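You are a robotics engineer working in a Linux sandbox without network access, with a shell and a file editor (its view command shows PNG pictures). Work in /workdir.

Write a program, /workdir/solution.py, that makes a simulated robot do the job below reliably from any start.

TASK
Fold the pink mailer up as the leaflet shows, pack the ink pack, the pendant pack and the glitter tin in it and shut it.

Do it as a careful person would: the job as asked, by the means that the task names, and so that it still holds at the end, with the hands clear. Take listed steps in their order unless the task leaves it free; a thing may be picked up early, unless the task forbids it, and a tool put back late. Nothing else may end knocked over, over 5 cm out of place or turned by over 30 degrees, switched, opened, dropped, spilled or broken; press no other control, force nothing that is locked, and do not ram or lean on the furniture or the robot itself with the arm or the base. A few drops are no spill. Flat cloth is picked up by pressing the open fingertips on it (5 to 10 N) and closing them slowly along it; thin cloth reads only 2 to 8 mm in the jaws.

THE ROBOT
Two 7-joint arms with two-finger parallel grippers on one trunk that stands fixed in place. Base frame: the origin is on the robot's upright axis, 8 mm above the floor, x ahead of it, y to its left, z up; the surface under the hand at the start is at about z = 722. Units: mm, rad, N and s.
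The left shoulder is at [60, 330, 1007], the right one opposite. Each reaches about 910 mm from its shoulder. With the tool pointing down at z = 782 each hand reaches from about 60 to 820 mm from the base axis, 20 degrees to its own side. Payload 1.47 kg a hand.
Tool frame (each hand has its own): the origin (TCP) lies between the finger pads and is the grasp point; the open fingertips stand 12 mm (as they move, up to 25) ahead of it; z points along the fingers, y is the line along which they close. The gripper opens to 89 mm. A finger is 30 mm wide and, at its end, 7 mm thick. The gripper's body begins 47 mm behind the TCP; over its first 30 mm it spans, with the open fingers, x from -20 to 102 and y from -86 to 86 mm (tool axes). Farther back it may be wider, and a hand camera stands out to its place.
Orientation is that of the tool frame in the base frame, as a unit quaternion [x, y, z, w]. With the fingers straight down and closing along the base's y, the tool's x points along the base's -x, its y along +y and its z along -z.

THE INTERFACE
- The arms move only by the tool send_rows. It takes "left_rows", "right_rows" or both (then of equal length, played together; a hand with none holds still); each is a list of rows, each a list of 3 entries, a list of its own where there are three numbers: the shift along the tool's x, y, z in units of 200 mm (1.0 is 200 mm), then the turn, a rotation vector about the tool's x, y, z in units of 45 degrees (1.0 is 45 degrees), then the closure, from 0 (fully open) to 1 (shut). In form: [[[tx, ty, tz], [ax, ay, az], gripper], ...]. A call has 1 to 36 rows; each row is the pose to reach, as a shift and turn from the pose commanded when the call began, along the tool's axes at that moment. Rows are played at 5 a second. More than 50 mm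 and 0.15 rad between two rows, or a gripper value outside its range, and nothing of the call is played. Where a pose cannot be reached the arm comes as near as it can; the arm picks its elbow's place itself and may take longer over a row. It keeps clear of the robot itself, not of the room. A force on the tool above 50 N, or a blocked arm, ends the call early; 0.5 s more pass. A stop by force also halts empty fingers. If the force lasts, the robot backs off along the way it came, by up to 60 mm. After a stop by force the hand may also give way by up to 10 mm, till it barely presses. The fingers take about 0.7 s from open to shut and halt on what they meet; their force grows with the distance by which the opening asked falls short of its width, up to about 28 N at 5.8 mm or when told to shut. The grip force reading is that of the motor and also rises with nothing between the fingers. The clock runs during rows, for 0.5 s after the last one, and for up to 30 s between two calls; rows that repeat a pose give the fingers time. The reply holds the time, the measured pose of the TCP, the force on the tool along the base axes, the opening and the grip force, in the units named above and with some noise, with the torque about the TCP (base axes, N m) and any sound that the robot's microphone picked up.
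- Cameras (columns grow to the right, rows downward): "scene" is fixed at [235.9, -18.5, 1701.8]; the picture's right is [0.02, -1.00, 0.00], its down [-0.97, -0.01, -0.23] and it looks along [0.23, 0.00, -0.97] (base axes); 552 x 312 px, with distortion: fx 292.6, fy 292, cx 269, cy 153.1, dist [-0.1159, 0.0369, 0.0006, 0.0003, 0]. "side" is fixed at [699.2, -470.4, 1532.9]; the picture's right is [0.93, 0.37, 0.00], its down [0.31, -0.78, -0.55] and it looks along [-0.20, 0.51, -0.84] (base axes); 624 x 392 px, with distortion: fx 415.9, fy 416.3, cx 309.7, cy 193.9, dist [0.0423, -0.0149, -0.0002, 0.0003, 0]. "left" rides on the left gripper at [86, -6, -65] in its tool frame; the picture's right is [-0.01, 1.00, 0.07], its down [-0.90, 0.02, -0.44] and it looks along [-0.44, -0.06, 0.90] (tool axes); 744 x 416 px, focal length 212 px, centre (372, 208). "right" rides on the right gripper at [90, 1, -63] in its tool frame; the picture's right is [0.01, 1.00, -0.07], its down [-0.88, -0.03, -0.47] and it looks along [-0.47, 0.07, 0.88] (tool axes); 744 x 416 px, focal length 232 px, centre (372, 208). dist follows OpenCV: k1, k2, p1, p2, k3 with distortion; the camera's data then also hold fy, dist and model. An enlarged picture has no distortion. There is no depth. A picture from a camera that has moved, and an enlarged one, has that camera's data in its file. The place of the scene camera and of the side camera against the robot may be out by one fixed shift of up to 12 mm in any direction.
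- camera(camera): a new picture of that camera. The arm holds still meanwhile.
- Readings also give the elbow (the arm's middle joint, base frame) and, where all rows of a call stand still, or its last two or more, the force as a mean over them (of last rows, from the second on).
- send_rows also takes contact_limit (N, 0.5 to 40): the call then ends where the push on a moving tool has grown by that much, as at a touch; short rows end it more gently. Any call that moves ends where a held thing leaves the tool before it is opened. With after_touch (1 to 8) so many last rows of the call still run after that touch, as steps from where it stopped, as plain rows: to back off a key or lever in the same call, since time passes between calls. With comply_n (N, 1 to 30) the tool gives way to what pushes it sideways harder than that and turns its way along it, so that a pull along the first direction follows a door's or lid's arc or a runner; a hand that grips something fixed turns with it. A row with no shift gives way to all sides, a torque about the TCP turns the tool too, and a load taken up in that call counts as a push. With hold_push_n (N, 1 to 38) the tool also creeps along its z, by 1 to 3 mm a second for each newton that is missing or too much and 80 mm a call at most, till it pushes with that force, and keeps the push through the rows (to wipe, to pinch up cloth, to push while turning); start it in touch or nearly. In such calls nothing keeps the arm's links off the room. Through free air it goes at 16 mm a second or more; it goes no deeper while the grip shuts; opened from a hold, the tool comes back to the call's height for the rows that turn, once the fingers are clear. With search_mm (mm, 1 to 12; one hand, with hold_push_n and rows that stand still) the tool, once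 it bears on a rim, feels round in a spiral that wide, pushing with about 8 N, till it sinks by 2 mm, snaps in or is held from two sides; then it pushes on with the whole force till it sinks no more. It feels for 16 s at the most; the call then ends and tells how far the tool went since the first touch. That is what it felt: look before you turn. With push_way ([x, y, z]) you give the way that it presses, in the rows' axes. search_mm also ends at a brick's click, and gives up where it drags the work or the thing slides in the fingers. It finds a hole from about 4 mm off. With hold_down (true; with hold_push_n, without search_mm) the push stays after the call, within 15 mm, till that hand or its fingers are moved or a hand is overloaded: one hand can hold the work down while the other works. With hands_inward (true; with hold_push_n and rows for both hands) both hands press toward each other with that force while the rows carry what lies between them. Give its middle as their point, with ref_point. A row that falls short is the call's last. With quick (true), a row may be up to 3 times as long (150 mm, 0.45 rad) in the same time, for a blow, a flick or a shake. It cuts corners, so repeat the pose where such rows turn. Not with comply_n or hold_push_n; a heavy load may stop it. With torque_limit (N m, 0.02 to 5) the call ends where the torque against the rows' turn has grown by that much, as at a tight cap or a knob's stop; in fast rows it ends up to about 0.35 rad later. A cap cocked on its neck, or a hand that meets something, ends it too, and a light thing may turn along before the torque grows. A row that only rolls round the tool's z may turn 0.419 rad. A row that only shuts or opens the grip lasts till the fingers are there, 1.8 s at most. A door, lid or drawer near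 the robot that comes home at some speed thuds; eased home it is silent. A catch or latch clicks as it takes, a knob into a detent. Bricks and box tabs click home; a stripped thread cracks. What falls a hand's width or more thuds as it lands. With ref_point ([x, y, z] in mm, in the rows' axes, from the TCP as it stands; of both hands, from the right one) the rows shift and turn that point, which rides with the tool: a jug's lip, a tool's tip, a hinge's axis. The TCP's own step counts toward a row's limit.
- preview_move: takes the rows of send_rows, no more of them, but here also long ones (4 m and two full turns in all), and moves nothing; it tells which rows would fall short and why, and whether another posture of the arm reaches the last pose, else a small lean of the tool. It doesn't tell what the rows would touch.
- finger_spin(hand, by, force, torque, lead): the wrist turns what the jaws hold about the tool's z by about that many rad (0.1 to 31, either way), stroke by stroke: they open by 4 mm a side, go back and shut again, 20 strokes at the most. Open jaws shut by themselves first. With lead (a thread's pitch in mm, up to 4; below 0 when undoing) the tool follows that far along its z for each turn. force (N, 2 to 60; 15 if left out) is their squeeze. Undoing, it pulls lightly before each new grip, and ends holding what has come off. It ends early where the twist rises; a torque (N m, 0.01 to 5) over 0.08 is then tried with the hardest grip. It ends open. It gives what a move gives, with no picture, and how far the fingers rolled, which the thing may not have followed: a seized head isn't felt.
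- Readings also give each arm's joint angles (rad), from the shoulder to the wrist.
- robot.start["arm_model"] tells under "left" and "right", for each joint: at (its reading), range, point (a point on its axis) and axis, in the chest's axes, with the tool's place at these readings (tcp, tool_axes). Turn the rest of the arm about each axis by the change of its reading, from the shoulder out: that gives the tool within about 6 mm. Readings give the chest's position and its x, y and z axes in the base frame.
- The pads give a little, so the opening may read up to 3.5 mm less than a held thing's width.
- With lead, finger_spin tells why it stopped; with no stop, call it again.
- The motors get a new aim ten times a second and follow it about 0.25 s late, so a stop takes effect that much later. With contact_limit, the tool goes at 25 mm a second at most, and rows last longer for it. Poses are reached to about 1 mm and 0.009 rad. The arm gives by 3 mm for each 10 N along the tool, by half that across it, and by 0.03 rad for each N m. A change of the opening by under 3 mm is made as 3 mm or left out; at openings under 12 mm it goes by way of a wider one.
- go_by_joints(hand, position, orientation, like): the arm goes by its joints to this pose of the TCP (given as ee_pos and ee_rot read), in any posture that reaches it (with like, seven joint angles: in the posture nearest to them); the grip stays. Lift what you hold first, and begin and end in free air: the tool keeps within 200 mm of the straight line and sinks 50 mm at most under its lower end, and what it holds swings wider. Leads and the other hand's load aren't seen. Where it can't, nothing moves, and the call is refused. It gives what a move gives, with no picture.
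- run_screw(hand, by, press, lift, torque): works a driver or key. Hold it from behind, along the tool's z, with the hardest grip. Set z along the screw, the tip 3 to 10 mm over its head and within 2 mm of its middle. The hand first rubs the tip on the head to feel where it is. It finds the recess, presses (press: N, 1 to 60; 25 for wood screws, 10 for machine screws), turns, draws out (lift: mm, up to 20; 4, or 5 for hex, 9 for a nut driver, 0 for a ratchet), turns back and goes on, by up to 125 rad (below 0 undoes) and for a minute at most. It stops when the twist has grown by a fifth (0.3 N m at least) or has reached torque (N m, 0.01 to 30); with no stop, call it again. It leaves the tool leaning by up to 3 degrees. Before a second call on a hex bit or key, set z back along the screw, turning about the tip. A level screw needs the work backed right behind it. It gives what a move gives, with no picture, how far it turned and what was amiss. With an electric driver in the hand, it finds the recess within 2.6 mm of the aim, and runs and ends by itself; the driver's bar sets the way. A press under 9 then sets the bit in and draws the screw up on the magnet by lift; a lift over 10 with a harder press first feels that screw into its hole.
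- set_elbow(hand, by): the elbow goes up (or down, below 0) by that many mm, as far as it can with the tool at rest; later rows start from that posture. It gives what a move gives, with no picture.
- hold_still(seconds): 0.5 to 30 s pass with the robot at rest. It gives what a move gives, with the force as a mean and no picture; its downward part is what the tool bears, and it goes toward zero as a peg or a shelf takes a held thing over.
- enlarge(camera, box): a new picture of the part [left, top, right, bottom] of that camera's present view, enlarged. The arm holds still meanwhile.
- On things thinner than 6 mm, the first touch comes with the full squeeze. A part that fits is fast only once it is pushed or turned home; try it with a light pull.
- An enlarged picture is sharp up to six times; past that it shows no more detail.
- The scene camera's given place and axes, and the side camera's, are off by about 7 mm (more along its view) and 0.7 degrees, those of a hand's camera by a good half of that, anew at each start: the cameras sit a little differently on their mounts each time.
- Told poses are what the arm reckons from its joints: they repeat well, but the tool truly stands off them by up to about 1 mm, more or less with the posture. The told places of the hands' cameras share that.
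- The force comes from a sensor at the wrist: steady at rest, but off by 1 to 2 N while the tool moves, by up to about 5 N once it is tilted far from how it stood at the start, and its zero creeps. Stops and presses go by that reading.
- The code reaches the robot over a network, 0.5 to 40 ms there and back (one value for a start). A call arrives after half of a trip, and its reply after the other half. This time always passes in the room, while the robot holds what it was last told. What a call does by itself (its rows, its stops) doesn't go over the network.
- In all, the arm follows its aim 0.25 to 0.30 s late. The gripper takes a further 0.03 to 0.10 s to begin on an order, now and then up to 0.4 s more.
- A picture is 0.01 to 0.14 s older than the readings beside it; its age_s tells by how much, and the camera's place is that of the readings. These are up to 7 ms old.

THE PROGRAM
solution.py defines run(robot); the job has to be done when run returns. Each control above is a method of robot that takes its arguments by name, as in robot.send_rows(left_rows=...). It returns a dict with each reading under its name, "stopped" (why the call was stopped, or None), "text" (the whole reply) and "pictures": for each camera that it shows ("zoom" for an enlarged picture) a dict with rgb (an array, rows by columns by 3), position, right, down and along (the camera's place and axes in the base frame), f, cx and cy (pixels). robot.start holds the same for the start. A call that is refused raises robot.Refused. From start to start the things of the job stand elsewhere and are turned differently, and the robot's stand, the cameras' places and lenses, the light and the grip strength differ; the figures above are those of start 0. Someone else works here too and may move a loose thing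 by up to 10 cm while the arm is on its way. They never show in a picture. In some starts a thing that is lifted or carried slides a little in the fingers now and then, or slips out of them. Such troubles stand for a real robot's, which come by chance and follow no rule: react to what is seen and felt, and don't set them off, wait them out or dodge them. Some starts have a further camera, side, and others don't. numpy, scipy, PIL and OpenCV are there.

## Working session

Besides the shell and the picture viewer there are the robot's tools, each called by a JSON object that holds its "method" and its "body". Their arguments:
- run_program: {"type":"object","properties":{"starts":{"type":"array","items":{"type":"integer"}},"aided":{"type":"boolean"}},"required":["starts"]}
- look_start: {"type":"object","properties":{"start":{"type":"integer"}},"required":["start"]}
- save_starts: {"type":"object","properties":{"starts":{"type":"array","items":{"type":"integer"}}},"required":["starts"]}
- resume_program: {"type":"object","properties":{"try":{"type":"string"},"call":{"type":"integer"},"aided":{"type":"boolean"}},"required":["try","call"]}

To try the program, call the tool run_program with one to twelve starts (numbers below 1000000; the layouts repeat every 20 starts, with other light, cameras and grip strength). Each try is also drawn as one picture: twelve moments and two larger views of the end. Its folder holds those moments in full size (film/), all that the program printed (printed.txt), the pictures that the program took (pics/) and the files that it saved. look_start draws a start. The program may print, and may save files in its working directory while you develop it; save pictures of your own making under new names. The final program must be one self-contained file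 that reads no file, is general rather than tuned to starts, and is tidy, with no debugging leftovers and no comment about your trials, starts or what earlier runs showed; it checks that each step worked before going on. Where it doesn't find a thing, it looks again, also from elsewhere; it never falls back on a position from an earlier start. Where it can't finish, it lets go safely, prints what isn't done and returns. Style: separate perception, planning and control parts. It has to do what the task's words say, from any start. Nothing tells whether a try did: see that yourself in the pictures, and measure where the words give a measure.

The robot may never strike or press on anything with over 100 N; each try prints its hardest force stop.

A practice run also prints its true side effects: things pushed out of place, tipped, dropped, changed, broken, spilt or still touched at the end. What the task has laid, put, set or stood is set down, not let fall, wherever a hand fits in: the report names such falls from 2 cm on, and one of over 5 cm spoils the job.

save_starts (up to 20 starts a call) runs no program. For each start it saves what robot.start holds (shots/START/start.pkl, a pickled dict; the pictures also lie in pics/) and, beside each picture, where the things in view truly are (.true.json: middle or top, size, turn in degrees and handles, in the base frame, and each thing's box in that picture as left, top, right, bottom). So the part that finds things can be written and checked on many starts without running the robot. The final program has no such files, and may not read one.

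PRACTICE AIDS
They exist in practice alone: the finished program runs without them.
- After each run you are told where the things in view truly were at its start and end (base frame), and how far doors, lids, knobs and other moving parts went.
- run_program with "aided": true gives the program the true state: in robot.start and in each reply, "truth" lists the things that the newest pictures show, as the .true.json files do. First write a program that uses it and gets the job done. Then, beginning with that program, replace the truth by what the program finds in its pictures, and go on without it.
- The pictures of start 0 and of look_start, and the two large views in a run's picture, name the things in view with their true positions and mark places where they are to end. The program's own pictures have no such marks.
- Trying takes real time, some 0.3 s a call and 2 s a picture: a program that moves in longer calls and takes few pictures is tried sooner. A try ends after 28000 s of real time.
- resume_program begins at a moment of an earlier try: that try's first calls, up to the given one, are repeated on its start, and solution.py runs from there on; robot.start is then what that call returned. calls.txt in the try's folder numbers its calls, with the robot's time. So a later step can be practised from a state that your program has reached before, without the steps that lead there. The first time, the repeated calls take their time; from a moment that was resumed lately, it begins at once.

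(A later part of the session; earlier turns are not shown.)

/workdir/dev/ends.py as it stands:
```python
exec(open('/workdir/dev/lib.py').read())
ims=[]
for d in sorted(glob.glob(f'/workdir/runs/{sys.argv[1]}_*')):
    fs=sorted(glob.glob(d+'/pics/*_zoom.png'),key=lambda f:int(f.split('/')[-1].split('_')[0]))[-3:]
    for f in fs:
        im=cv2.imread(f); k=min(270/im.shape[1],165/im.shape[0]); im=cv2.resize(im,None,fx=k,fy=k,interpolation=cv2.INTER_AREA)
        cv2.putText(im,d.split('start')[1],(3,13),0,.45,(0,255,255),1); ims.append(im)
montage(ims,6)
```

```bash
cd /workdir; cat src/00_base.py src/10_model.py src/20_perception.py
```

```text
"""Folds the pink mailer as its leaflet shows, packs three things in it and shuts it.

Parts: geometry, models, perception, planning, control, the job.
Lengths are in mm and angles in degrees. Most places are given in the mailer's frame: the origin
lies on the table under the middle of its floor, u points to the lid, v to the left and w up.
"""
import re
from collections import namedtuple
from contextlib import suppress
from itertools import combinations

import cv2
import numpy as np
from scipy.spatial.transform import Rotation

# ======================================================================== geometry

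U, V, W = np.eye(3)
HANDS = ("left", "right")
SIDE = {"left": 1, "right": -1}
OTHER = {"left": "right", "right": "left"}


class Trouble(Exception):
    """A step did not go as planned."""


def vec(*values):
    return np.array(values, float)


def sin(angle):
    return np.sin(np.radians(angle))


def cos(angle):
    return np.cos(np.radians(angle))


def wrap(angle, period=360):
    return (angle + period / 2) % period - period / 2


def bearing(way):
    return np.degrees(np.arctan2(way[1], way[0]))


def steps(first, last, size):
    """Evenly spaced values from first to last, at most size apart."""
    return np.linspace(first, last, int(np.ceil(abs(last - first) / size)) + 1)


def turn(axis, angle):
    """The rotation about a unit axis."""
    x, y, z = axis
    cross = np.array([[0, -z, y], [z, 0, -x], [-y, x, 0]], float)
    return np.eye(3) + sin(angle) * cross + (1 - cos(angle)) * cross @ cross


def rectangle(u0, u1, v0, v1):
    return [(u0, v0), (u1, v0), (u1, v1), (u0, v1)]


def raised(outline, height):
    """Plane points as points in space at one height."""
    return np.c_[np.asarray(outline, float), np.full(len(outline), float(height))]
# ======================================================================== models

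CARD = 3.0                   # thickness; the creases lie at half of it
FLOOR_U, FLOOR_V = 71.4, 113.3
WALL = 68.0                  # from crease to crease
RIM = WALL + CARD / 2        # height of the upper creases
EAR_V, WING_V = 110.0, 102.3
LID, LEDGE = 140.0, 6.6
PINK = (0.27, 0.085)         # red and blue against green, as logarithms


class Panel:
    """A flat convex piece of the blank that is creased to its parent."""

    def __init__(self, parent, pivot, axis, outline, creased):
        self.parent, self.pivot, self.axis = parent, vec(*pivot, CARD / 2), axis
        self.outline = np.array(outline, float)
        along = np.roll(self.outline, -1, 0) - self.outline
        outward = along[:, ::-1] * (1, -1) / np.linalg.norm(along, axis=1)[:, None]
        outward *= np.sign(((self.outline - self.outline.mean(0)) * outward).sum(1))[:, None]
        self.normals = np.vstack([W, -W, raised(outward, 0)])
        self.offsets = np.r_[CARD, 0, (outward * self.outline).sum(1)]
        self.is_cut = np.array([False, False] + [i not in creased for i in range(len(along))])
        marks = []
        for corner, edge, normal in zip(self.outline, along, outward):
            length = np.linalg.norm(edge)
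            count = int(length / 7)
            marks += [(*(corner + edge * (i + 0.5) / count), face, *(edge / length), 0, *normal, 0)
                      for i in range(count) for face in (0, CARD)]
        self.marks = np.reshape(marks, (-1, 3, 3))     # point, direction of its edge, outward

    def distance(self, points):
        """A lower bound of the points' distances from the panel, in the panel's frame."""
        return (points @ self.normals.T - self.offsets).max(1)


def make_panels():
    back, top = FLOOR_U + WALL, FLOOR_V + WALL
    tuck, inner = back + LID, top + LEDGE
    corner = [(tuck + 37.6 + 24 * sin(a), 74.3 + 24 * cos(a)) for a in (0, 30, 60, 90)]
    flap = [(tuck, -98.3), (tuck, 98.3)] + corner + [(u, -v) for u, v in corner[::-1]]
    ear = [(74, EAR_V), (137, EAR_V), (134, 153), (121, 177), (78, 177)]
    wing = [(274, WING_V), (141, WING_V), (150, 124), (165, 139), (183, 151), (200, 160.8), (251, 160.8)]
    panels = {
        "floor": Panel(None, (FLOOR_U, 0), V, rectangle(-FLOOR_U, FLOOR_U, -FLOOR_V, FLOOR_V), (0, 1, 2, 3)),
        "front": Panel("floor", (-FLOOR_U, 0), V, rectangle(-139, -FLOOR_U, -EAR_V, EAR_V), (0, 1, 2)),
        "back": Panel("floor", (FLOOR_U, 0), -V, rectangle(FLOOR_U, back, -EAR_V, EAR_V), (0, 1, 2, 3)),
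        "lid": Panel("back", (back, 0), -V, rectangle(back, tuck, -WING_V, WING_V), (0, 1, 2, 3)),
        "flap": Panel("lid", (tuck, 0), -V, flap, (0,)),
    }
    for hand, side in SIDE.items():
        for name, parent, v, outline, creased in (
                ("front ear", "front", EAR_V, np.multiply(ear, (-1, 1)), (0,)),
                ("back ear", "back", EAR_V, ear, (0,)),
                ("outer", "floor", FLOOR_V, rectangle(-71.8, 71.8, FLOOR_V, top), (0, 2)),
                ("ledge", hand + " outer", top, rectangle(-68.7, 68.7, top, inner), (0, 2)),
                ("inner", hand + " ledge", inner, [(-68.5, inner), (68.5, inner), (65.7, 254), (-65.7, 254)], (0,)),
                ("wing", "lid", WING_V, wing, (0,))):
            panels[f"{hand} {name}"] = Panel(parent, (0, side * v), side * U, np.multiply(outline, (1, side)), creased)
        wall = panels[hand + " inner"]
        wall.marks = wall.marks[abs(abs(wall.marks[:, 0, 0]) - 38) > 17]     # the tabs stand out here
    return panels


PANELS = make_panels()
NOTHING, FACE, CUT = range(3)


class Mailer:
    """Where the mailer stands and how far each of its creases is bent."""

    def __init__(self, origin, yaw, bends=None):
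        self.origin, self.yaw, self.axes = np.array(origin, float), yaw, turn(W, yaw)
        self.bends = dict.fromkeys(PANELS, 0.0) | (bends or {})

    def bent(self, bends):
        return Mailer(self.origin, self.yaw, self.bends | bends)

    def world(self, points):
        return self.origin + np.asarray(points) @ self.axes.T

    def local(self, points):
        return (points - self.origin) @ self.axes

    def contains(self, point):
        return bool((abs(self.local(point))[:2] < (FLOOR_U, FLOOR_V)).all())

    def frames(self):
        """For each panel the rotation and shift from the flat blank to the base frame."""
        frames = {None: (self.axes, self.origin)}
        for name, panel in PANELS.items():
            axes, shift = frames[panel.parent]
            bend = turn(panel.axis, self.bends[name])
            frames[name] = (axes @ bend, shift + axes @ (panel.pivot - bend @ panel.pivot))
        del frames[None]
        return frames

    def outlines(self):
        return [raised(PANELS[name].outline, CARD / 2) @ axes.T + shift
                for name, (axes, shift) in self.frames().items()]

    def distance(self, points):
        return np.min([PANELS[name].distance((points - shift) @ axes)
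                       for name, (axes, shift) in self.frames().items()], axis=0)

    def cast(self, eye, rays):
        """What each ray from the eye meets first, and after how many of its lengths."""
        depth, kind = np.full(len(rays), np.inf), np.full(len(rays), NOTHING)
        for name, (axes, shift) in self.frames().items():
            panel = PANELS[name]
            normals = panel.normals @ axes.T
            slope = normals @ rays.T + 1e-12
            meet = (panel.offsets - normals @ (eye - shift))[:, None] / slope
            entries = np.where(slope < 0, meet, -np.inf)
            entry = entries.max(0)
            hit = (entry > 0) & (entry < np.where(slope > 0, meet, np.inf).min(0)) & (entry < depth)
            depth[hit] = entry[hit]
            kind[hit] = np.where(panel.is_cut[entries[:, hit].argmax(0)], CUT, FACE)
        return kind, depth


# The face is what stands out from the table in a picture: length, width, corner radius and depth.
# The tint is the colour of its print, and period the turn after which it looks the same.
Thing = namedtuple("Thing", "name length width face tint period")
THINGS = (Thing("ink pack", 77, 46.5, (77, 46.5, 1, 17), (0.12, 0.35), 180),
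          Thing("pendant pack", 51.5, 51.5, (51.5, 51.5, 1, 17), (-0.33, 0.05), 90),
          Thing("glitter tin", 47.5, 47.5, (39, 39, 19.5, 0), (0.17, -0.45), 15))
THING_HEIGHT = 17.0

OPEN = 89.0                  # the jaws' full opening
TIP = 25.0                   # from the TCP to the shut fingertips
FINGER = 15.5                # half a finger's width
WRIST = (76, 272)            # from the shut fingertips to the wrist: across and along the tool
ARM = 625                    # from the shoulder to the wrist, nearly stretched


def setback(gap):
    """How far the fingertips draw back as the jaws open."""
    return 54.4 - np.sqrt(55 ** 2 - (gap / 2 - 8.5) ** 2)


def hand_blocks(gap):
    """The hand as blocks (x0, x1, y0, y1, z0, z1) in tool axes, from the shut fingertips."""
    half, z = gap / 2, -setback(gap)
    blocks = [(-21, 21, -32, 32, -100, -72), (-36, 36, -52, 52, -175, -100), (-57, -30, -22, 22, -143, -105),
              (30, 80, -7, 7, -125, -108), (72, 112, -20, 20, -125, -86), (-42, 42, -42, 42, -300, -175)]
    finger = [(FINGER, half, half + 7, z - 12, z), (FINGER, half, half + 14, z - 40, z - 12),
              (FINGER, half + 2, half + 26, z - 54, z - 40), (FINGER, half + 8, half + 34, z - 68, z - 54),
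              (11, 30, 52 + 0.8 * half, -115, -60 - 0.6 * half)]
    return blocks + [(-x, x, side * y0, side * y1, z0, z1) for x, y0, y1, z0, z1 in finger for side in (1, -1)]


def block_points(block, spacing=1000):
    grid = np.meshgrid(*(steps(low, high, spacing) for low, high in np.reshape(block, (3, 2))))
    return np.stack(grid, -1).reshape(-1, 3)
# ======================================================================== perception

class Camera:
    """What has been learnt about one camera: the error of its told place, and its colours."""

    def __init__(self, name):
        self.name = name
        self.error = np.zeros(6)
        self.spread = vec(4, 4, 10, 0.5, 0.5, 0.5) * (1 if name in HANDS else 2.5)
        self.grey = self.unmix = None


def chroma(rgb):
    """Red and blue against green, whatever the brightness."""
    level = np.log(rgb + 8)
    return level[..., ::2] - level[..., 1:2]


class View:
    """One undistorted picture."""

    def __init__(self, camera, picture, robot_parts=()):
        self.camera = camera
        self.rgb = np.asarray(picture["rgb"], np.float32)
        self.position = vec(*picture["position"])
        self.axes = np.c_[picture["right"], picture["down"], picture["along"]]
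        self.f, self.centre = picture["f"], vec(picture["cx"], picture["cy"]) - 0.5
        self.robot_parts, self.clear = robot_parts, None
        self.blot_out_robot()

    def place(self, error=None):
        error = self.camera.error if error is None else error
        return (self.position + self.axes @ error[:3],
                self.axes @ Rotation.from_rotvec(error[3:], degrees=True).as_matrix())

    def project(self, points, error=None):
        """The points' pixels and depths."""
        eye, axes = self.place(error)
        seen = (points - eye) @ axes
        return self.centre + self.f * seen[..., :2] / np.maximum(seen[..., 2:], 5), seen[..., 2]

    def rays(self, pixels):
        return raised((pixels - self.centre) / self.f, 1) @ self.place()[1].T

    def blot_out_robot(self):
        self.clear = self.rgb.copy()
        for part in self.robot_parts:
            pixels, depth = self.project(part)
            if depth.max() > 25:
                hull = cv2.convexHull(np.int32(np.round(pixels.clip(-9000, 9000))))
                cv2.fillConvexPoly(self.clear, hull, (np.nan,) * 3)

    def colours(self, pixels):
        """The colours at these pixels; not a number off the picture and on the robot."""
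        return cv2.remap(self.clear, np.float32(pixels), None, cv2.INTER_LINEAR, borderValue=(np.nan,) * 3)

    def shares(self, rgb):
        """How much of the card's colour and of the table's there is in each colour."""
        shares = (chroma(rgb) - self.camera.grey) @ self.camera.unmix
        return shares[..., 0], shares[..., 1]

    def clutter(self, points):
        """The share of the points behind which something else than the table shows."""
        return np.mean(self.shares(self.colours(self.project(points[None])[0]))[1] < 0.5)


class Plan:
    """A grid on a level plane, to look at pictures from straight above."""

    def __init__(self, middle, reach, cell):
        self.cell, self.corner = cell, middle - vec(reach, reach, 0)
        count = int(2 * reach / cell) + 1
        columns, rows = np.meshgrid(np.arange(count), np.arange(count))
        self.points = self.corner + cell * np.dstack([columns, rows, 0 * rows])

    def colours(self, view):
        return view.colours(view.project(self.points)[0])

    def shadow(self, view, outlines):
        """A mask of the cells that these outlines hide from the view's camera."""
        eye, mask = view.place()[0], np.zeros(self.points.shape[:2], np.uint8)
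        for outline in outlines:
            drop = np.maximum(eye[2] - outline[:, 2:], 10)
            cells = (eye + (outline - eye) * (eye[2] - self.corner[2]) / drop - self.corner)[:, :2] / self.cell
            cv2.fillConvexPoly(mask, np.int32(np.round(cells * 8)), 1, shift=3)
        return mask


def grown(mask, cells):
    return cv2.dilate(np.uint8(mask), cv2.getStructuringElement(cv2.MORPH_ELLIPSE, (2 * cells + 1,) * 2)) > 0


def pink_patches(tints):
    """Maps of what looks like each of the pinkest tints; one of them is the card, whatever the colour cast."""
    shown = tints[~np.isnan(tints[..., 0])]
    pinks = [np.median(part, axis=0) for part in np.array_split(shown[np.argsort(-shown.sum(1))[:2100]], 3)]
    return [np.float32(np.nan_to_num(np.exp(-((tints - pink) ** 2).sum(-1) / 0.1 ** 2), nan=0.4)) for pink in pinks]


def sweep_for_mailer(view, mailer, reach, yaws):
    """The place within reach at which the mailer's outline best matches a pink patch in the view."""
    cell, half = 5, 400
    patches = pink_patches(chroma(Plan(mailer.origin, reach + half, cell).colours(view)))
    stencil, corner, found = Plan(mailer.origin, half, cell), mailer.origin - vec(reach, reach, 0), []
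    for yaw in yaws:
        inside = stencil.shadow(view, Mailer(mailer.origin, yaw, mailer.bends).outlines()) > 0
        around = grown(inside, 4) & ~inside
        for patch in patches:
            match = cv2.matchTemplate(patch, np.float32(inside / inside.sum() - around / around.sum()), cv2.TM_CCORR)
            _, score, _, best = cv2.minMaxLoc(match)
            found.append((score, Mailer(corner + vec(*best, 0) * cell, yaw, mailer.bends)))
    return max(found, key=lambda entry: entry[0])


def learn_colours(views, mailer):
    """Takes the colours of card and table from views of the blank. Each camera has its own cast."""
    plan = Plan(mailer.world((100, 0, 0)), 330, 4)
    by_lid, table = mailer.local(plan.points)[..., 0] > FLOOR_U, []
    for view in views:
        tints, inside = chroma(plan.colours(view)), plan.shadow(view, mailer.outlines()) > 0
        shown = ~np.isnan(tints[..., 0])
        card = tints[shown & ~grown(~inside, 4)]
        if len(card) < 100:
            raise Trouble(f"the {view.camera.name} camera doesn't show the blank")
        view.camera.grey = np.median(card, axis=0) - PINK
        table.append(tints[shown & by_lid & grown(inside, 12) & ~grown(inside, 4)] - view.camera.grey)
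    for view in views:
        view.camera.unmix = np.linalg.pinv([PINK, np.median(np.vstack(table), axis=0)], 0.08)


Borders = namedtuple("Borders", "panel point pixel normal scale faint")


def borders(view, mailer, names=PANELS):
    """The points at which the view should show a panel end; before more card such a border is faint."""
    frames, order = mailer.frames(), list(PANELS)
    panel = np.concatenate([np.full(len(PANELS[name].marks), order.index(name)) for name in names])
    point = np.vstack([PANELS[name].marks[:, 0] for name in names])
    marks = np.vstack([PANELS[name].marks @ frames[name][0].T + np.outer(U, frames[name][1]) for name in names])
    pixel, depth = view.project(marks[:, 0])
    along = view.project(marks[:, 0] + marks[:, 1])[0] - pixel
    outward = view.project(marks[:, 0] + marks[:, 2])[0] - pixel
    normal = along[:, ::-1] * (1, -1) / (np.linalg.norm(along, axis=1)[:, None] + 1e-9)
    normal *= np.sign((normal * outward).sum(1))[:, None]
    keep = np.flatnonzero((depth > 30) & (pixel > 2).all(1) & (pixel < vec(*view.rgb.shape[1::-1]) - 3).all(1))
    offsets = (-2.5, -0.05, 0.5, 2, 1 + 4 * view.f / depth[keep, None])
    aside = np.vstack([pixel[keep] + normal[keep] * offset for offset in offsets])
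    kind, reach = (np.reshape(values, (5, -1)) for values in mailer.cast(view.place()[0], view.rays(aside)))
    plain = (kind[2:4] == CUT).all(0) | (kind[2:] != FACE).all(0)
    shown = (kind[:2] == FACE).all(0) & (abs(reach[1] - depth[keep]) < 2.5) & (plain | (reach[3] > depth[keep] + 12))
    keep = keep[shown]
    return Borders(panel[keep], point[keep], pixel[keep], normal[keep], view.f / depth[keep], ~plain[shown])


def falls(rows):
    """How much each row falls at each place: over a wide span, and with the stress on a narrow one."""
    wide = (rows[:, :-4] + rows[:, 1:-3] - rows[:, 3:-1] - rows[:, 4:]) / 2
    return np.array([wide, rows[:, 1:-3] - rows[:, 3:-1] + wide / 2])


def border_misses(view, expected, reach):
    """How many pixels out from each expected border the panel does end.

    It is infinite where no end lies within reach (mm), and not a number where the view is blocked.
    """
    if not len(expected.pixel):
        return np.zeros(0)
    limit = np.clip(reach * expected.scale, 2.5, 40)
    offsets = np.arange(-int(limit.max()) - 4, int(limit.max()) + 5)
    lines = expected.pixel[:, None] + offsets[:, None] * expected.normal[:, None]
    along = (expected.normal[:, ::-1] * (1, -1) * np.clip(expected.scale, 0.6, 3)[:, None])[:, None]
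    strips = view.colours(np.hstack([lines + along * shift for shift in (-3, -1.5, 0, 1.5, 3)]))
    strips = strips.reshape(len(lines), 5, -1, 3).mean(1)
    card, table = view.shares(strips)
    middle = len(offsets) // 2
    in_view = (card + table)[:, middle - 4:middle + 5].max(1) > 0.45
    fall, sharp = falls(card.clip(0, 1.3)) + abs(falls(3 * np.log(strips.mean(-1) + 8))) * expected.faint[:, None]
    before, here, after = sharp[:, :-2], sharp[:, 1:-1], sharp[:, 2:]
    places = offsets[3:-3] + (after - before) / (2 * np.maximum(2 * here - before - after, 1e-6))
    peaks = (here >= before) & (here > after) & (fall[:, 1:-1] > 0.4) & (abs(places) < limit[:, None])
    places = np.where(peaks, places, np.inf)
    misses = places[np.arange(len(places)), abs(places).argmin(1)]
    return np.where(in_view, misses, np.nan)


def agreement(views, mailer, names=PANELS, slack=2.0):
    """How many of the expected borders the views bear out, and how many they don't."""
    found = missing = 0.0
    for view in views:
        expected = borders(view, mailer, names)
        misses = border_misses(view, expected, 2 * slack) / np.maximum(slack * expected.scale, 1.2)
        fits = np.exp(-misses[~np.isnan(misses)] ** 2 / 2)
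        found, missing = found + fits.sum(), missing + (1 - fits).sum()
    return found, missing


def carried_by(crease):
    """The panels that a crease moves."""
    names = [crease]
    for name, panel in PANELS.items():
        if panel.parent in names:
            names.append(name)
    return names


def merit(views, mailer, names=PANELS):
    found, missing = agreement(views, mailer, names, 3.0)
    return found - 0.4 * missing


def scan_crease(views, mailer, crease, angles):
    """The mailer with that crease at the angle which the views bear out best."""
    def score(angle):
        return merit(views, mailer.bent({crease: angle}), carried_by(crease)) - 0.02 * abs(angle - mailer.bends[crease])
    return mailer.bent({crease: max(angles, key=score)})


def fit_mailer(views, prior, reaches, names=PANELS, creases=(), cameras=(), height_spread=0.05):
    """Adjusts the mailer's place, these creases and these cameras' errors to the named panels' borders."""
    spread = np.concatenate([(15, 15, height_spread, 5), np.full(len(creases), 3.0)]
                            + [camera.spread for camera in cameras])
    values = np.concatenate([np.zeros(4 + len(creases))] + [camera.error for camera in cameras])

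    def unpack(values):
        bends = {name: prior.bends[name] + change for name, change in zip(creases, values[4:])}
        return (Mailer(prior.origin + values[:3], prior.yaw + values[3], prior.bends | bends),
                dict(zip(cameras, values[4 + len(creases):].reshape(-1, 6))))

    def residuals(values):
        mailer, errors = unpack(values)
        axes, shifts = map(np.array, zip(*mailer.frames().values()))
        parts = []
        for view, seen in matches:
            points = np.einsum("nij,nj->ni", axes[seen.panel], seen.point) + shifts[seen.panel]
            miss = ((view.project(points, errors.get(view.camera))[0] - seen.pixel) * seen.normal).sum(1)
            parts.append(miss / np.hypot(0.5, 0.6 * seen.scale))
        return np.concatenate(parts)

    for reach in reaches:
        matches = []
        for view in views:
            expected = borders(view, unpack(values)[0], names)
            misses = border_misses(view, expected, reach)
            seen = Borders(*(field[np.isfinite(misses)] for field in expected))
            matches.append((view, seen._replace(pixel=seen.pixel + seen.normal * misses[np.isfinite(misses), None])))
        start, nudges = residuals(values), 0.01 * np.eye(len(values))
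        slopes = np.array([residuals(values + nudge) - start for nudge in nudges]).T / 0.01
        change = np.zeros(len(values))
        for width in (reach / 2, reach / 3, reach / 4, reach / 4, reach / 4):
            weighted = slopes.T * 0.25 / (1 + ((start + slopes @ change) / max(width, 1)) ** 2)
            change = np.linalg.solve(weighted @ slopes + np.diag(spread ** -2.0),
                                     -weighted @ start - values / spread ** 2)
        values = values + change
        for camera, error in unpack(values)[1].items():
            camera.error = error
    return unpack(values)[0]


def calibrate(views, mailer, height_spread):
    """Finds the flat blank and, with it as their target, the errors of the cameras."""
    cameras = list(dict.fromkeys(view.camera for view in views))
    for reaches in ((30, 20, 12, 7), (4, 2.5, 2.5)):
        mailer = fit_mailer(views, mailer, reaches, cameras=cameras, height_spread=height_spread)
        for view in views:
            view.blot_out_robot()
    return mailer


def track(views, before, expected, locked):
    """Follows the mailer through a step that should have left some creases at the expected angles."""
    changed = {name for crease in expected for name in carried_by(crease)}
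    mailer = fit_mailer(views, before.bent(expected), (18, 10, 5), [name for name in PANELS if name not in changed])
    for crease in (name for name in PANELS if name in expected):
        low, high = sorted((before.bends[crease], expected[crease]))
        mailer = scan_crease(views, mailer, crease, steps(max(low - 15, min(low, 0)), high + 20, 3))
    loose = {name for crease in PANELS if mailer.bends[crease] > 8 for name in carried_by(crease)} - locked
    return fit_mailer(views, mailer, (8, 5, 3, 2.5), creases=[name for name in PANELS if name in loose])


def confidence(views, mailer):
    found, missing = agreement(views, mailer)
    return found / (found + missing + 10)


def find_fallen(views, mailer):
    """A mailer that has slipped from the jaws lies on its floor or on its lid, with the other one aslant."""
    states = [mailer.bent({"floor": floor, "back": back, "front": 68})
              for back in steps(0, 44, 2) for floor in (0, back)]
    return max(states, key=lambda state: merit(views, state))


Sighting = namedtuple("Sighting", "score foot yaw")
SURE = 0.45                  # the least score of a sighting that is believed


def match_thing(view, thing, middle, reach, cell):
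    """For each cell within reach of middle: how well the thing lying there fits the view, and at which turn."""
    length, width, corner, depth = thing.face
    top, bottom = (Plan(middle + W * height, reach + 60, cell) for height in (THING_HEIGHT, THING_HEIGHT - depth))
    card, table = view.shares(np.array([top.colours(view), bottom.colours(view)]))
    ground = np.minimum(card + table, 2 + 2.5 * table).max(0)
    solid = np.float32(np.nan_to_num((0.8 - ground) / 0.5, nan=0.5).clip(0, 1))
    tint = np.nan_to_num(chroma(top.colours(view)) - view.camera.grey)
    full = np.hypot(*thing.tint)
    strength = tint @ thing.tint / full
    tinted = np.float32((strength > 0.4 * full) & (strength > 0.85 * np.linalg.norm(tint, axis=-1)))
    grid, blur, scores = Plan(np.zeros(3), 60, cell).points, 1.5 + cell, []
    yaws = np.arange(0, thing.period if corner < 10 else 1, 3 * cell)
    for yaw in yaws:
        beyond = abs(grid @ turn(W, yaw))[..., :2] - (length / 2 - corner, width / 2 - corner)
        outside = np.linalg.norm(beyond.clip(0), axis=-1) + beyond.max(-1).clip(None, 0) - corner
        band = abs(outside) * np.exp(-(outside / blur) ** 2 / 2)
        parts = (band * (outside < 0), band * (outside > 0), outside < 5)
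        within, around, printed = (cv2.matchTemplate(image, np.float32(part / part.sum()), cv2.TM_CCORR)
                                   for image, part in zip((solid, solid, tinted), parts))
        scores.append((within - around) * (printed / 0.12).clip(0, 1))
    return np.max(scores, axis=0), yaws[np.argmax(scores, axis=0)]


def spot_thing(views, thing, middle, reach, cell):
    """The best match for a thing on middle's level. Of several views, two from different places must agree on it."""
    scores, yaws = map(np.array, zip(*(match_thing(view, thing, middle, reach, cell) for view in views)))
    if len(views) > 1:
        nearby = [cv2.dilate(score, np.ones((7, 7))) for score in scores]
        agreed = np.max([np.minimum(nearby[i], nearby[k]) for i, k in combinations(range(len(views)), 2)
                         if np.linalg.norm(views[i].position - views[k].position) > 60], axis=0)
        scores = np.minimum(scores, agreed + scores / 20)
    best = _, row, column = np.unravel_index(scores.argmax(), scores.shape)
    return Sighting(scores[best], middle + vec(column, row, 0) * cell - vec(reach, reach, 0), yaws[best])
```

```bash
cd /workdir; cat dev/lib.py dev/hooks.py dev/build.py; cat dev/ed.py
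```

```text
"""exec the src modules into this namespace + debugging helpers"""
import glob,pickle,json,time,sys
for _f in sorted(glob.glob('/workdir/src/*.py')): exec(compile(open(_f).read(),_f,'exec'))
np.set_printoptions(precision=2,suppress=True,linewidth=200)
def overlay(view,m,k=1.):
    im=cv2.resize(np.uint8(view.rgb[...,::-1]*np.where(view.robot[...,None],(1,.8,.6),1)),None,fx=k,fy=k,interpolation=cv2.INTER_CUBIC if k>1 else cv2.INTER_AREA)
    b=borders(view,m); ms=border_misses(view,b,3)
    for p,d in zip(b.pixel,ms):
        if not np.isnan(d): cv2.circle(im,tuple(np.int32(((p+.5)*k-.5)*16)),16,(0,255,0) if abs(d)<1.5 else (0,255,255) if np.isfinite(d) else (255,0,0),-1,cv2.LINE_AA,4)
    return im
def montage(ims,n,f='/workdir/v/b.png'):
    H=max(i.shape[0] for i in ims); Wd=max(i.shape[1] for i in ims)
    ims=[np.pad(i,((0,H-i.shape[0]),(0,Wd-i.shape[1]),(0,0))) for i in ims]; ims+=[ims[0]*0]*(-len(ims)%n)
    cv2.imwrite(f,np.vstack([np.hstack(ims[i:i+n]) for i in range(0,len(ims),n)]))
def parts_of(r):
    out=[]
    for h in HANDS:
        R=Rotation.from_quat(r[h+'_ee_rot']).as_matrix(); t=vec(*r[h+'_ee_pos'])+R[:,2]*TIP
        out+=[block_points(b)@R.T+t for b in hand_blocks(min(89,max(0,r[h+'_finger_gap'])))]
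    return out
def overlay(view,m,k=1.):
    im=cv2.resize(np.uint8(view.rgb[...,::-1]*np.where(np.isnan(view.clear),(1,.8,.6),1)),None,fx=k,fy=k,interpolation=cv2.INTER_CUBIC if k>1 else cv2.INTER_AREA)
    if m is None: return im
    b=borders(view,m); ms=border_misses(view,b,3)
    for p,d,s in zip(b.pixel,ms,b.scale):
        if not np.isnan(d): cv2.circle(im,tuple(np.int32(((p+.5)*k-.5)*16)),24,(0,255,0) if abs(d)<1.5*max(1,s) else (0,255,255) if np.isfinite(d) else (255,0,0),-1,cv2.LINE_AA,4)
    return im
class Run:
    def __init__(s,name):
        s.d=f'/workdir/runs/{name}/'; s.S,s.L=pickle.load(open(s.d+'data.pkl','rb'))
        ns=[int(l.split()[0]) for l in open(s.d+'calls.txt') if l.split()[-1]=='enlarge']
        fs=sorted(glob.glob(s.d+'pics/*_zoom.png'),key=lambda f:int(f.split('/')[-1].split('_')[0]))
        s.f=dict(zip(ns[::-1],fs[::-1])); s.cams={}
        for k,c in s.S[max(s.S)]['cams'].items(): s.cams[k]=Camera(k); vars(s.cams[k]).update(c)
    def view(s,v): return View(s.cams[v['cam']],dict(v['pic'],rgb=cv2.imread(s.f[v['n']])[...,::-1]),v['parts'])
    def look(s,n):
        l=next(l for l in s.L if l['n']==n); return l,[s.view(v) for v in l['views']]
TRUE={'front wall':'front','back wall':'back','lid':'lid','tuck flap':'flap'}
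for _h in HANDS: TRUE|={f'{_h} {a}':f'{_h} {b}' for a,b in(('front ear',)*2,('back ear',)*2,('outer wall','outer'),('wall top','ledge'),('inner wall','inner'),('lid wing','wing'))}
def tb(l): return {TRUE[k]:t['now'] for k,t in l['truth'].items() if k in TRUE and t.get('now') is not None}
def shot(i):
    st=pickle.load(open(f'/workdir/shots/{i}/start.pkl','rb')); vs=[]
    T={t['name']:t for g in glob.glob(f'/workdir/shots/{i}/pics/*.true.json') for t in json.load(open(g))['things']}
    for c in ('scene',)+HANDS:
        p=dict(st['pictures'][c])
        if p.get('dist') is not None:
            K=np.array([[p['f'],0,p['cx']-.5],[0,p['f'],p['cy']-.5],[0,0,1.]]); p['rgb']=cv2.undistort(np.uint8(p['rgb']),K,np.array(p['dist']))
        vs.append(View(Camera(c),p,parts_of(st)))
    t=T['pink mailer']; return st,vs,T,Mailer((*t['centre'][:2],t['foot_top_z'][0]),t['yaw']+90)


# ---- dev hooks
import pickle, base64, traceback, time, inspect
LOG=open('log.txt','w'); QLOG=open('q.txt','w')
def log(*a): print(*a,file=LOG,flush=True)
f1=lambda v: ','.join('%.1f'%a for a in v)
f0=lambda v: ','.join('%.0f'%a for a in v)
TRUE={'front wall':'front','back wall':'back','lid':'lid','tuck flap':'flap'}
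for _h in HANDS: TRUE|={f'{_h} {a}':f'{_h} {b}' for a,b in(('front ear',)*2,('back ear',)*2,('outer wall','outer'),('wall top','ledge'),('inner wall','inner'),('lid wing','wing'))}
SH={v:''.join(w[0] for w in k.split()).upper() for k,v in TRUE.items()}
class Spy:
    def __init__(s,robot,n=0,start=None):
        s.r,s.n,s.T,s.Refused,s.D=robot,n,{},robot.Refused,[]; s.start=dict(robot.start); s.P=[]
        if start: s.start['pictures']={c:dict(p,rgb=np.zeros(p['rgb'],np.uint8)) for c,p in start.items()}
    def __getattr__(s,name):
        def call(**k):
            s.n+=1; r=getattr(s.r,name)(**k)
            if 'left_joint angles' in r: print(s.n,where(),*r['left_joint angles'],*r['right_joint angles'],file=QLOG,flush=True)
            if name=='send_rows': s.last=r
            for t in r.get('truth') or []: s.T[t['name'].replace('pink mailer ','')]=t
            return r
        return call
def where():
    return next((f.function for f in inspect.stack(0)[2:] if hasattr(Job,f.function) and f.function not in('both','look','insist')),'')
def _play(self,hands,rows,options,_f=Rig.play):
    try: return _f(self,hands,rows,options)
    finally:
        r=self.robot.last; extra=[l for l in r['text'].split('\n') if not l.startswith(('time_s','left_','right_','chest','stopped in','left joints allow','right joints allow'))]
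        st=r['stopped'] or ''; st='TOUCH' if 'as much as was asked' in st else st.replace('the held thing left the tool; the commanded pose is now the measured one','LEFT')[:120]
        for h,p in zip(hands,rows[-1]):
            e=h.reached.tip-h.to_own(p).tip
            log(f"  #{self.robot.n} {where()} {h.name[0]}",f0(h.reached.tip),*(['e',f1(e)] if abs(e).max()>1.5 else []),'F',f0(h.force),*(['gap',h.reading('finger_gap')] if .5<h.reading('finger_gap')<88 else []),*(['q7=%.0f'%np.degrees(h.reading('joint angles')[6]),'el',f0(h.reading('elbow'))] if abs(h.reading('joint angles')[6])>2.85 else []),*(['oF',f0(h.other.force)] if abs(h.other.force).max()>3 else []),st,' '.join(extra)[:200])
Rig.play=_play
def _view(self,name,points=None,_f=Job.view):
    v=_f(self,name,points); v.n=self.robot.n; return v
Job.view=_view
def report(job,tag):
    T=job.robot.T; m=job.mailer; out=[]
    if 'pink mailer' in T:
        t=T['pink mailer']; out=['err',f1(-m.local(vec(*t['centre']))[:2]),'%.1f'%wrap(m.yaw-t['yaw']-90,180)]
    tr={TRUE[k]:t.get('now') for k,t in T.items() if k in TRUE}
    log(f'#{job.robot.n} LOOK {tag}',f0(m.origin),'%.1f'%m.yaw,*out,*[f"{SH[k]}={b:.0f}"+(f"/{tr[k]:.0f}" if tr.get(k) is not None else '') for k,b in m.bends.items() if k in SH and (k in job.exp or k=='back' and 30<b<85 or abs(b-(b if tr.get(k) is None else tr[k]))>(15 if 'ear' in k or 'ledge' in k else 5.5))])
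def slim(v): return dict(cam=v.camera.name,n=v.n,parts=v.robot_parts,pic=dict(position=v.position,right=v.axes[:,0],down=v.axes[:,1],along=v.axes[:,2],f=v.f,cx=v.centre[0]+.5,cy=v.centre[1]+.5))
def _views(self,expected=None,_f=Job.views):
    self.vs=_f(self,expected); return self.vs
Job.views=_views
mstate=lambda m:(m.origin,m.yaw,dict(m.bends))
def _look(self,expected=None,*a,_f=Job.look,**k):
    self.robot.T.clear(); before=mstate(self.mailer); self.exp=expected or {}
    try: return _f(self,expected,*a,**k)
    finally:
        report(self,where()+' c%.2f'%confidence(self.vs,self.mailer))
        self.robot.D.append(dict(n=self.robot.n,where=where(),before=before,expected=self.exp,after=mstate(self.mailer),views=[slim(v) for v in self.vs],truth=dict(self.robot.T)))
Job.look=_look
def _cal(views,m,hs,_f=calibrate):
    r=_f(views,m,hs); log('  CAL',*['%.2f'%confidence([v],r) for v in views]); return r
calibrate=_cal
def _spot(views,thing,middle,reach,cell,_f=spot_thing):
    view=views[0]; s=_f(views,thing,middle,reach,cell); t=SPY[0].T.get(thing.name)
    SPY[0].P.append(dict(views=[slim(v) for v in views],thing=thing.name,middle=middle,reach=reach,cell=cell,truth=t))
    log(f'  SPOT {view.n} {view.camera.name}{len(views)} {thing.name} {s.score:.2f}',*(['err',f1((s.foot-t['centre'])[:2]),'%.0f'%wrap(s.yaw-t['yaw'],thing.period)] if t else [f0(s.foot)])); return s
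spot_thing=_spot; SPY=[]
def _stages(self,_f=Job.stages):
    def wrapped(i,name,fn):
        def go():
            log(f'== {i} {name} call {self.robot.n} t={self.rig.readings["time_s"]} first={self.first.name}')
            STATES[i]=dict(n=self.robot.n,m=mstate(self.mailer),first=self.first.name,cams={k:dict(vars(c)) for k,c in self.cameras.items()},aims={k:tuple(h.aim) for k,h in self.rig.hands.items()},
                readings={k:v for k,v in self.rig.readings.items() if k not in('pictures','truth','arm_model')},start={c:dict(p,rgb=p['rgb'].shape) for c,p in self.robot.start['pictures'].items()})
            if i>=LAST: raise SystemExit
            try: fn()
            except Exception: log(traceback.format_exc()[-600:]); raise
            if i==0: self.exp={}; report(self,'survey'); log('  ',self.robot.T.get('pink mailer',{}).get('foot_top_z'),*[f1(c.error) for c in self.cameras.values()])
        return name,go
    if RESUME:
        S=RESUME; self.rig.frame=Mailer(*S['m']); self.first=self.rig.hands[S['first']]; self.second=self.first.other
        for k,c in S['cams'].items(): vars(self.cameras[k]).update(c)
        for k,a in S['aims'].items(): self.rig.hands[k].aim=Pose(*a)
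    return [wrapped(i,*s) for i,s in enumerate(_f(self)) if i>=FIRST]
Job.stages=_stages
STATES={}
def run(robot,_f=run):
    global RESUME
    RESUME=RESUME and pickle.loads(base64.b64decode(RESUME))
    spy=Spy(robot,RESUME['n'],RESUME['start']) if RESUME else Spy(robot)
    SPY.append(spy)
    if RESUME: spy.start|=RESUME['readings']
    if RESUME: Rig.__init__=lambda self,robot,_f=Rig.__init__:(_f(self,robot),setattr(self,'readings',dict(robot.start)),robot.start.update({h+'_joint angles':[1,-.3,-.5,2.1,-.2,1.3,-2.6] for h in HANDS}))[0]
    try: _f(spy)
    except SystemExit: pass
    except Exception: log(traceback.format_exc()[-600:])
    pickle.dump(spy.P,open('spots.pkl','wb')); pickle.dump((STATES,spy.D),open('data.pkl','wb'))
"""build.py final | dev [last_stage] | resume RUN STAGE [last_stage]"""
import sys,glob,pickle,base64
src='\n\n'.join(open(f).read() for f in sorted(glob.glob('/workdir/src/*.py'))); a=sys.argv[1:]
if a[0]!='final':
    src+=open('/workdir/dev/hooks.py').read()
    if a[0]=='dev': src+=f"RESUME=None; FIRST=0; LAST={a[1] if len(a)>1 else 99}\n"
    else:
        S=pickle.load(open(f'/workdir/runs/{a[1]}/data.pkl','rb'))[0][int(a[2])]; print('call',S['n'])
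        src+=f"RESUME={base64.b64encode(pickle.dumps(S))!r}; FIRST={a[2]}; LAST={a[3] if len(a)>3 else 99}\n"
compile(src,'solution.py','exec'); open('/workdir/solution.py','w').write(src)
class F:
    def __init__(s,n):
        import glob; s.p=glob.glob(f'/workdir/src/{n}*')[0] if n[0].isdigit() else '/workdir/'+n; s.s=open(s.p).read()
    def r(s,a,b,n=1):
        assert s.s.count(a)==n or (n==0 and a in s.s),(s.s.count(a),a); s.s=s.s.replace(a,b); open(s.p,'w').write(s.s); return s
    def d(s,name,new):
        """replace a def (function or method) by new text"""
        import ast
        n=[x for x in ast.walk(ast.parse(s.s)) if isinstance(x,(ast.FunctionDef,ast.ClassDef)) and x.name==name]; assert len(n)==1,(name,len(n))
        L=s.s.split('\n'); e=n[0].end_lineno
        if not new:
            while e<len(L) and not L[e].strip(): e+=1
        s.s='\n'.join(L[:n[0].lineno-1]+(new.strip('\n').split('\n') if new else [])+L[e:]); open(s.p,'w').write(s.s); return s
```

```bash
cd /workdir; python3 dev/ends.py 068; python3 dev/build.py dev 10; wc -l solution.py
```

```text
1752 solution.py
```

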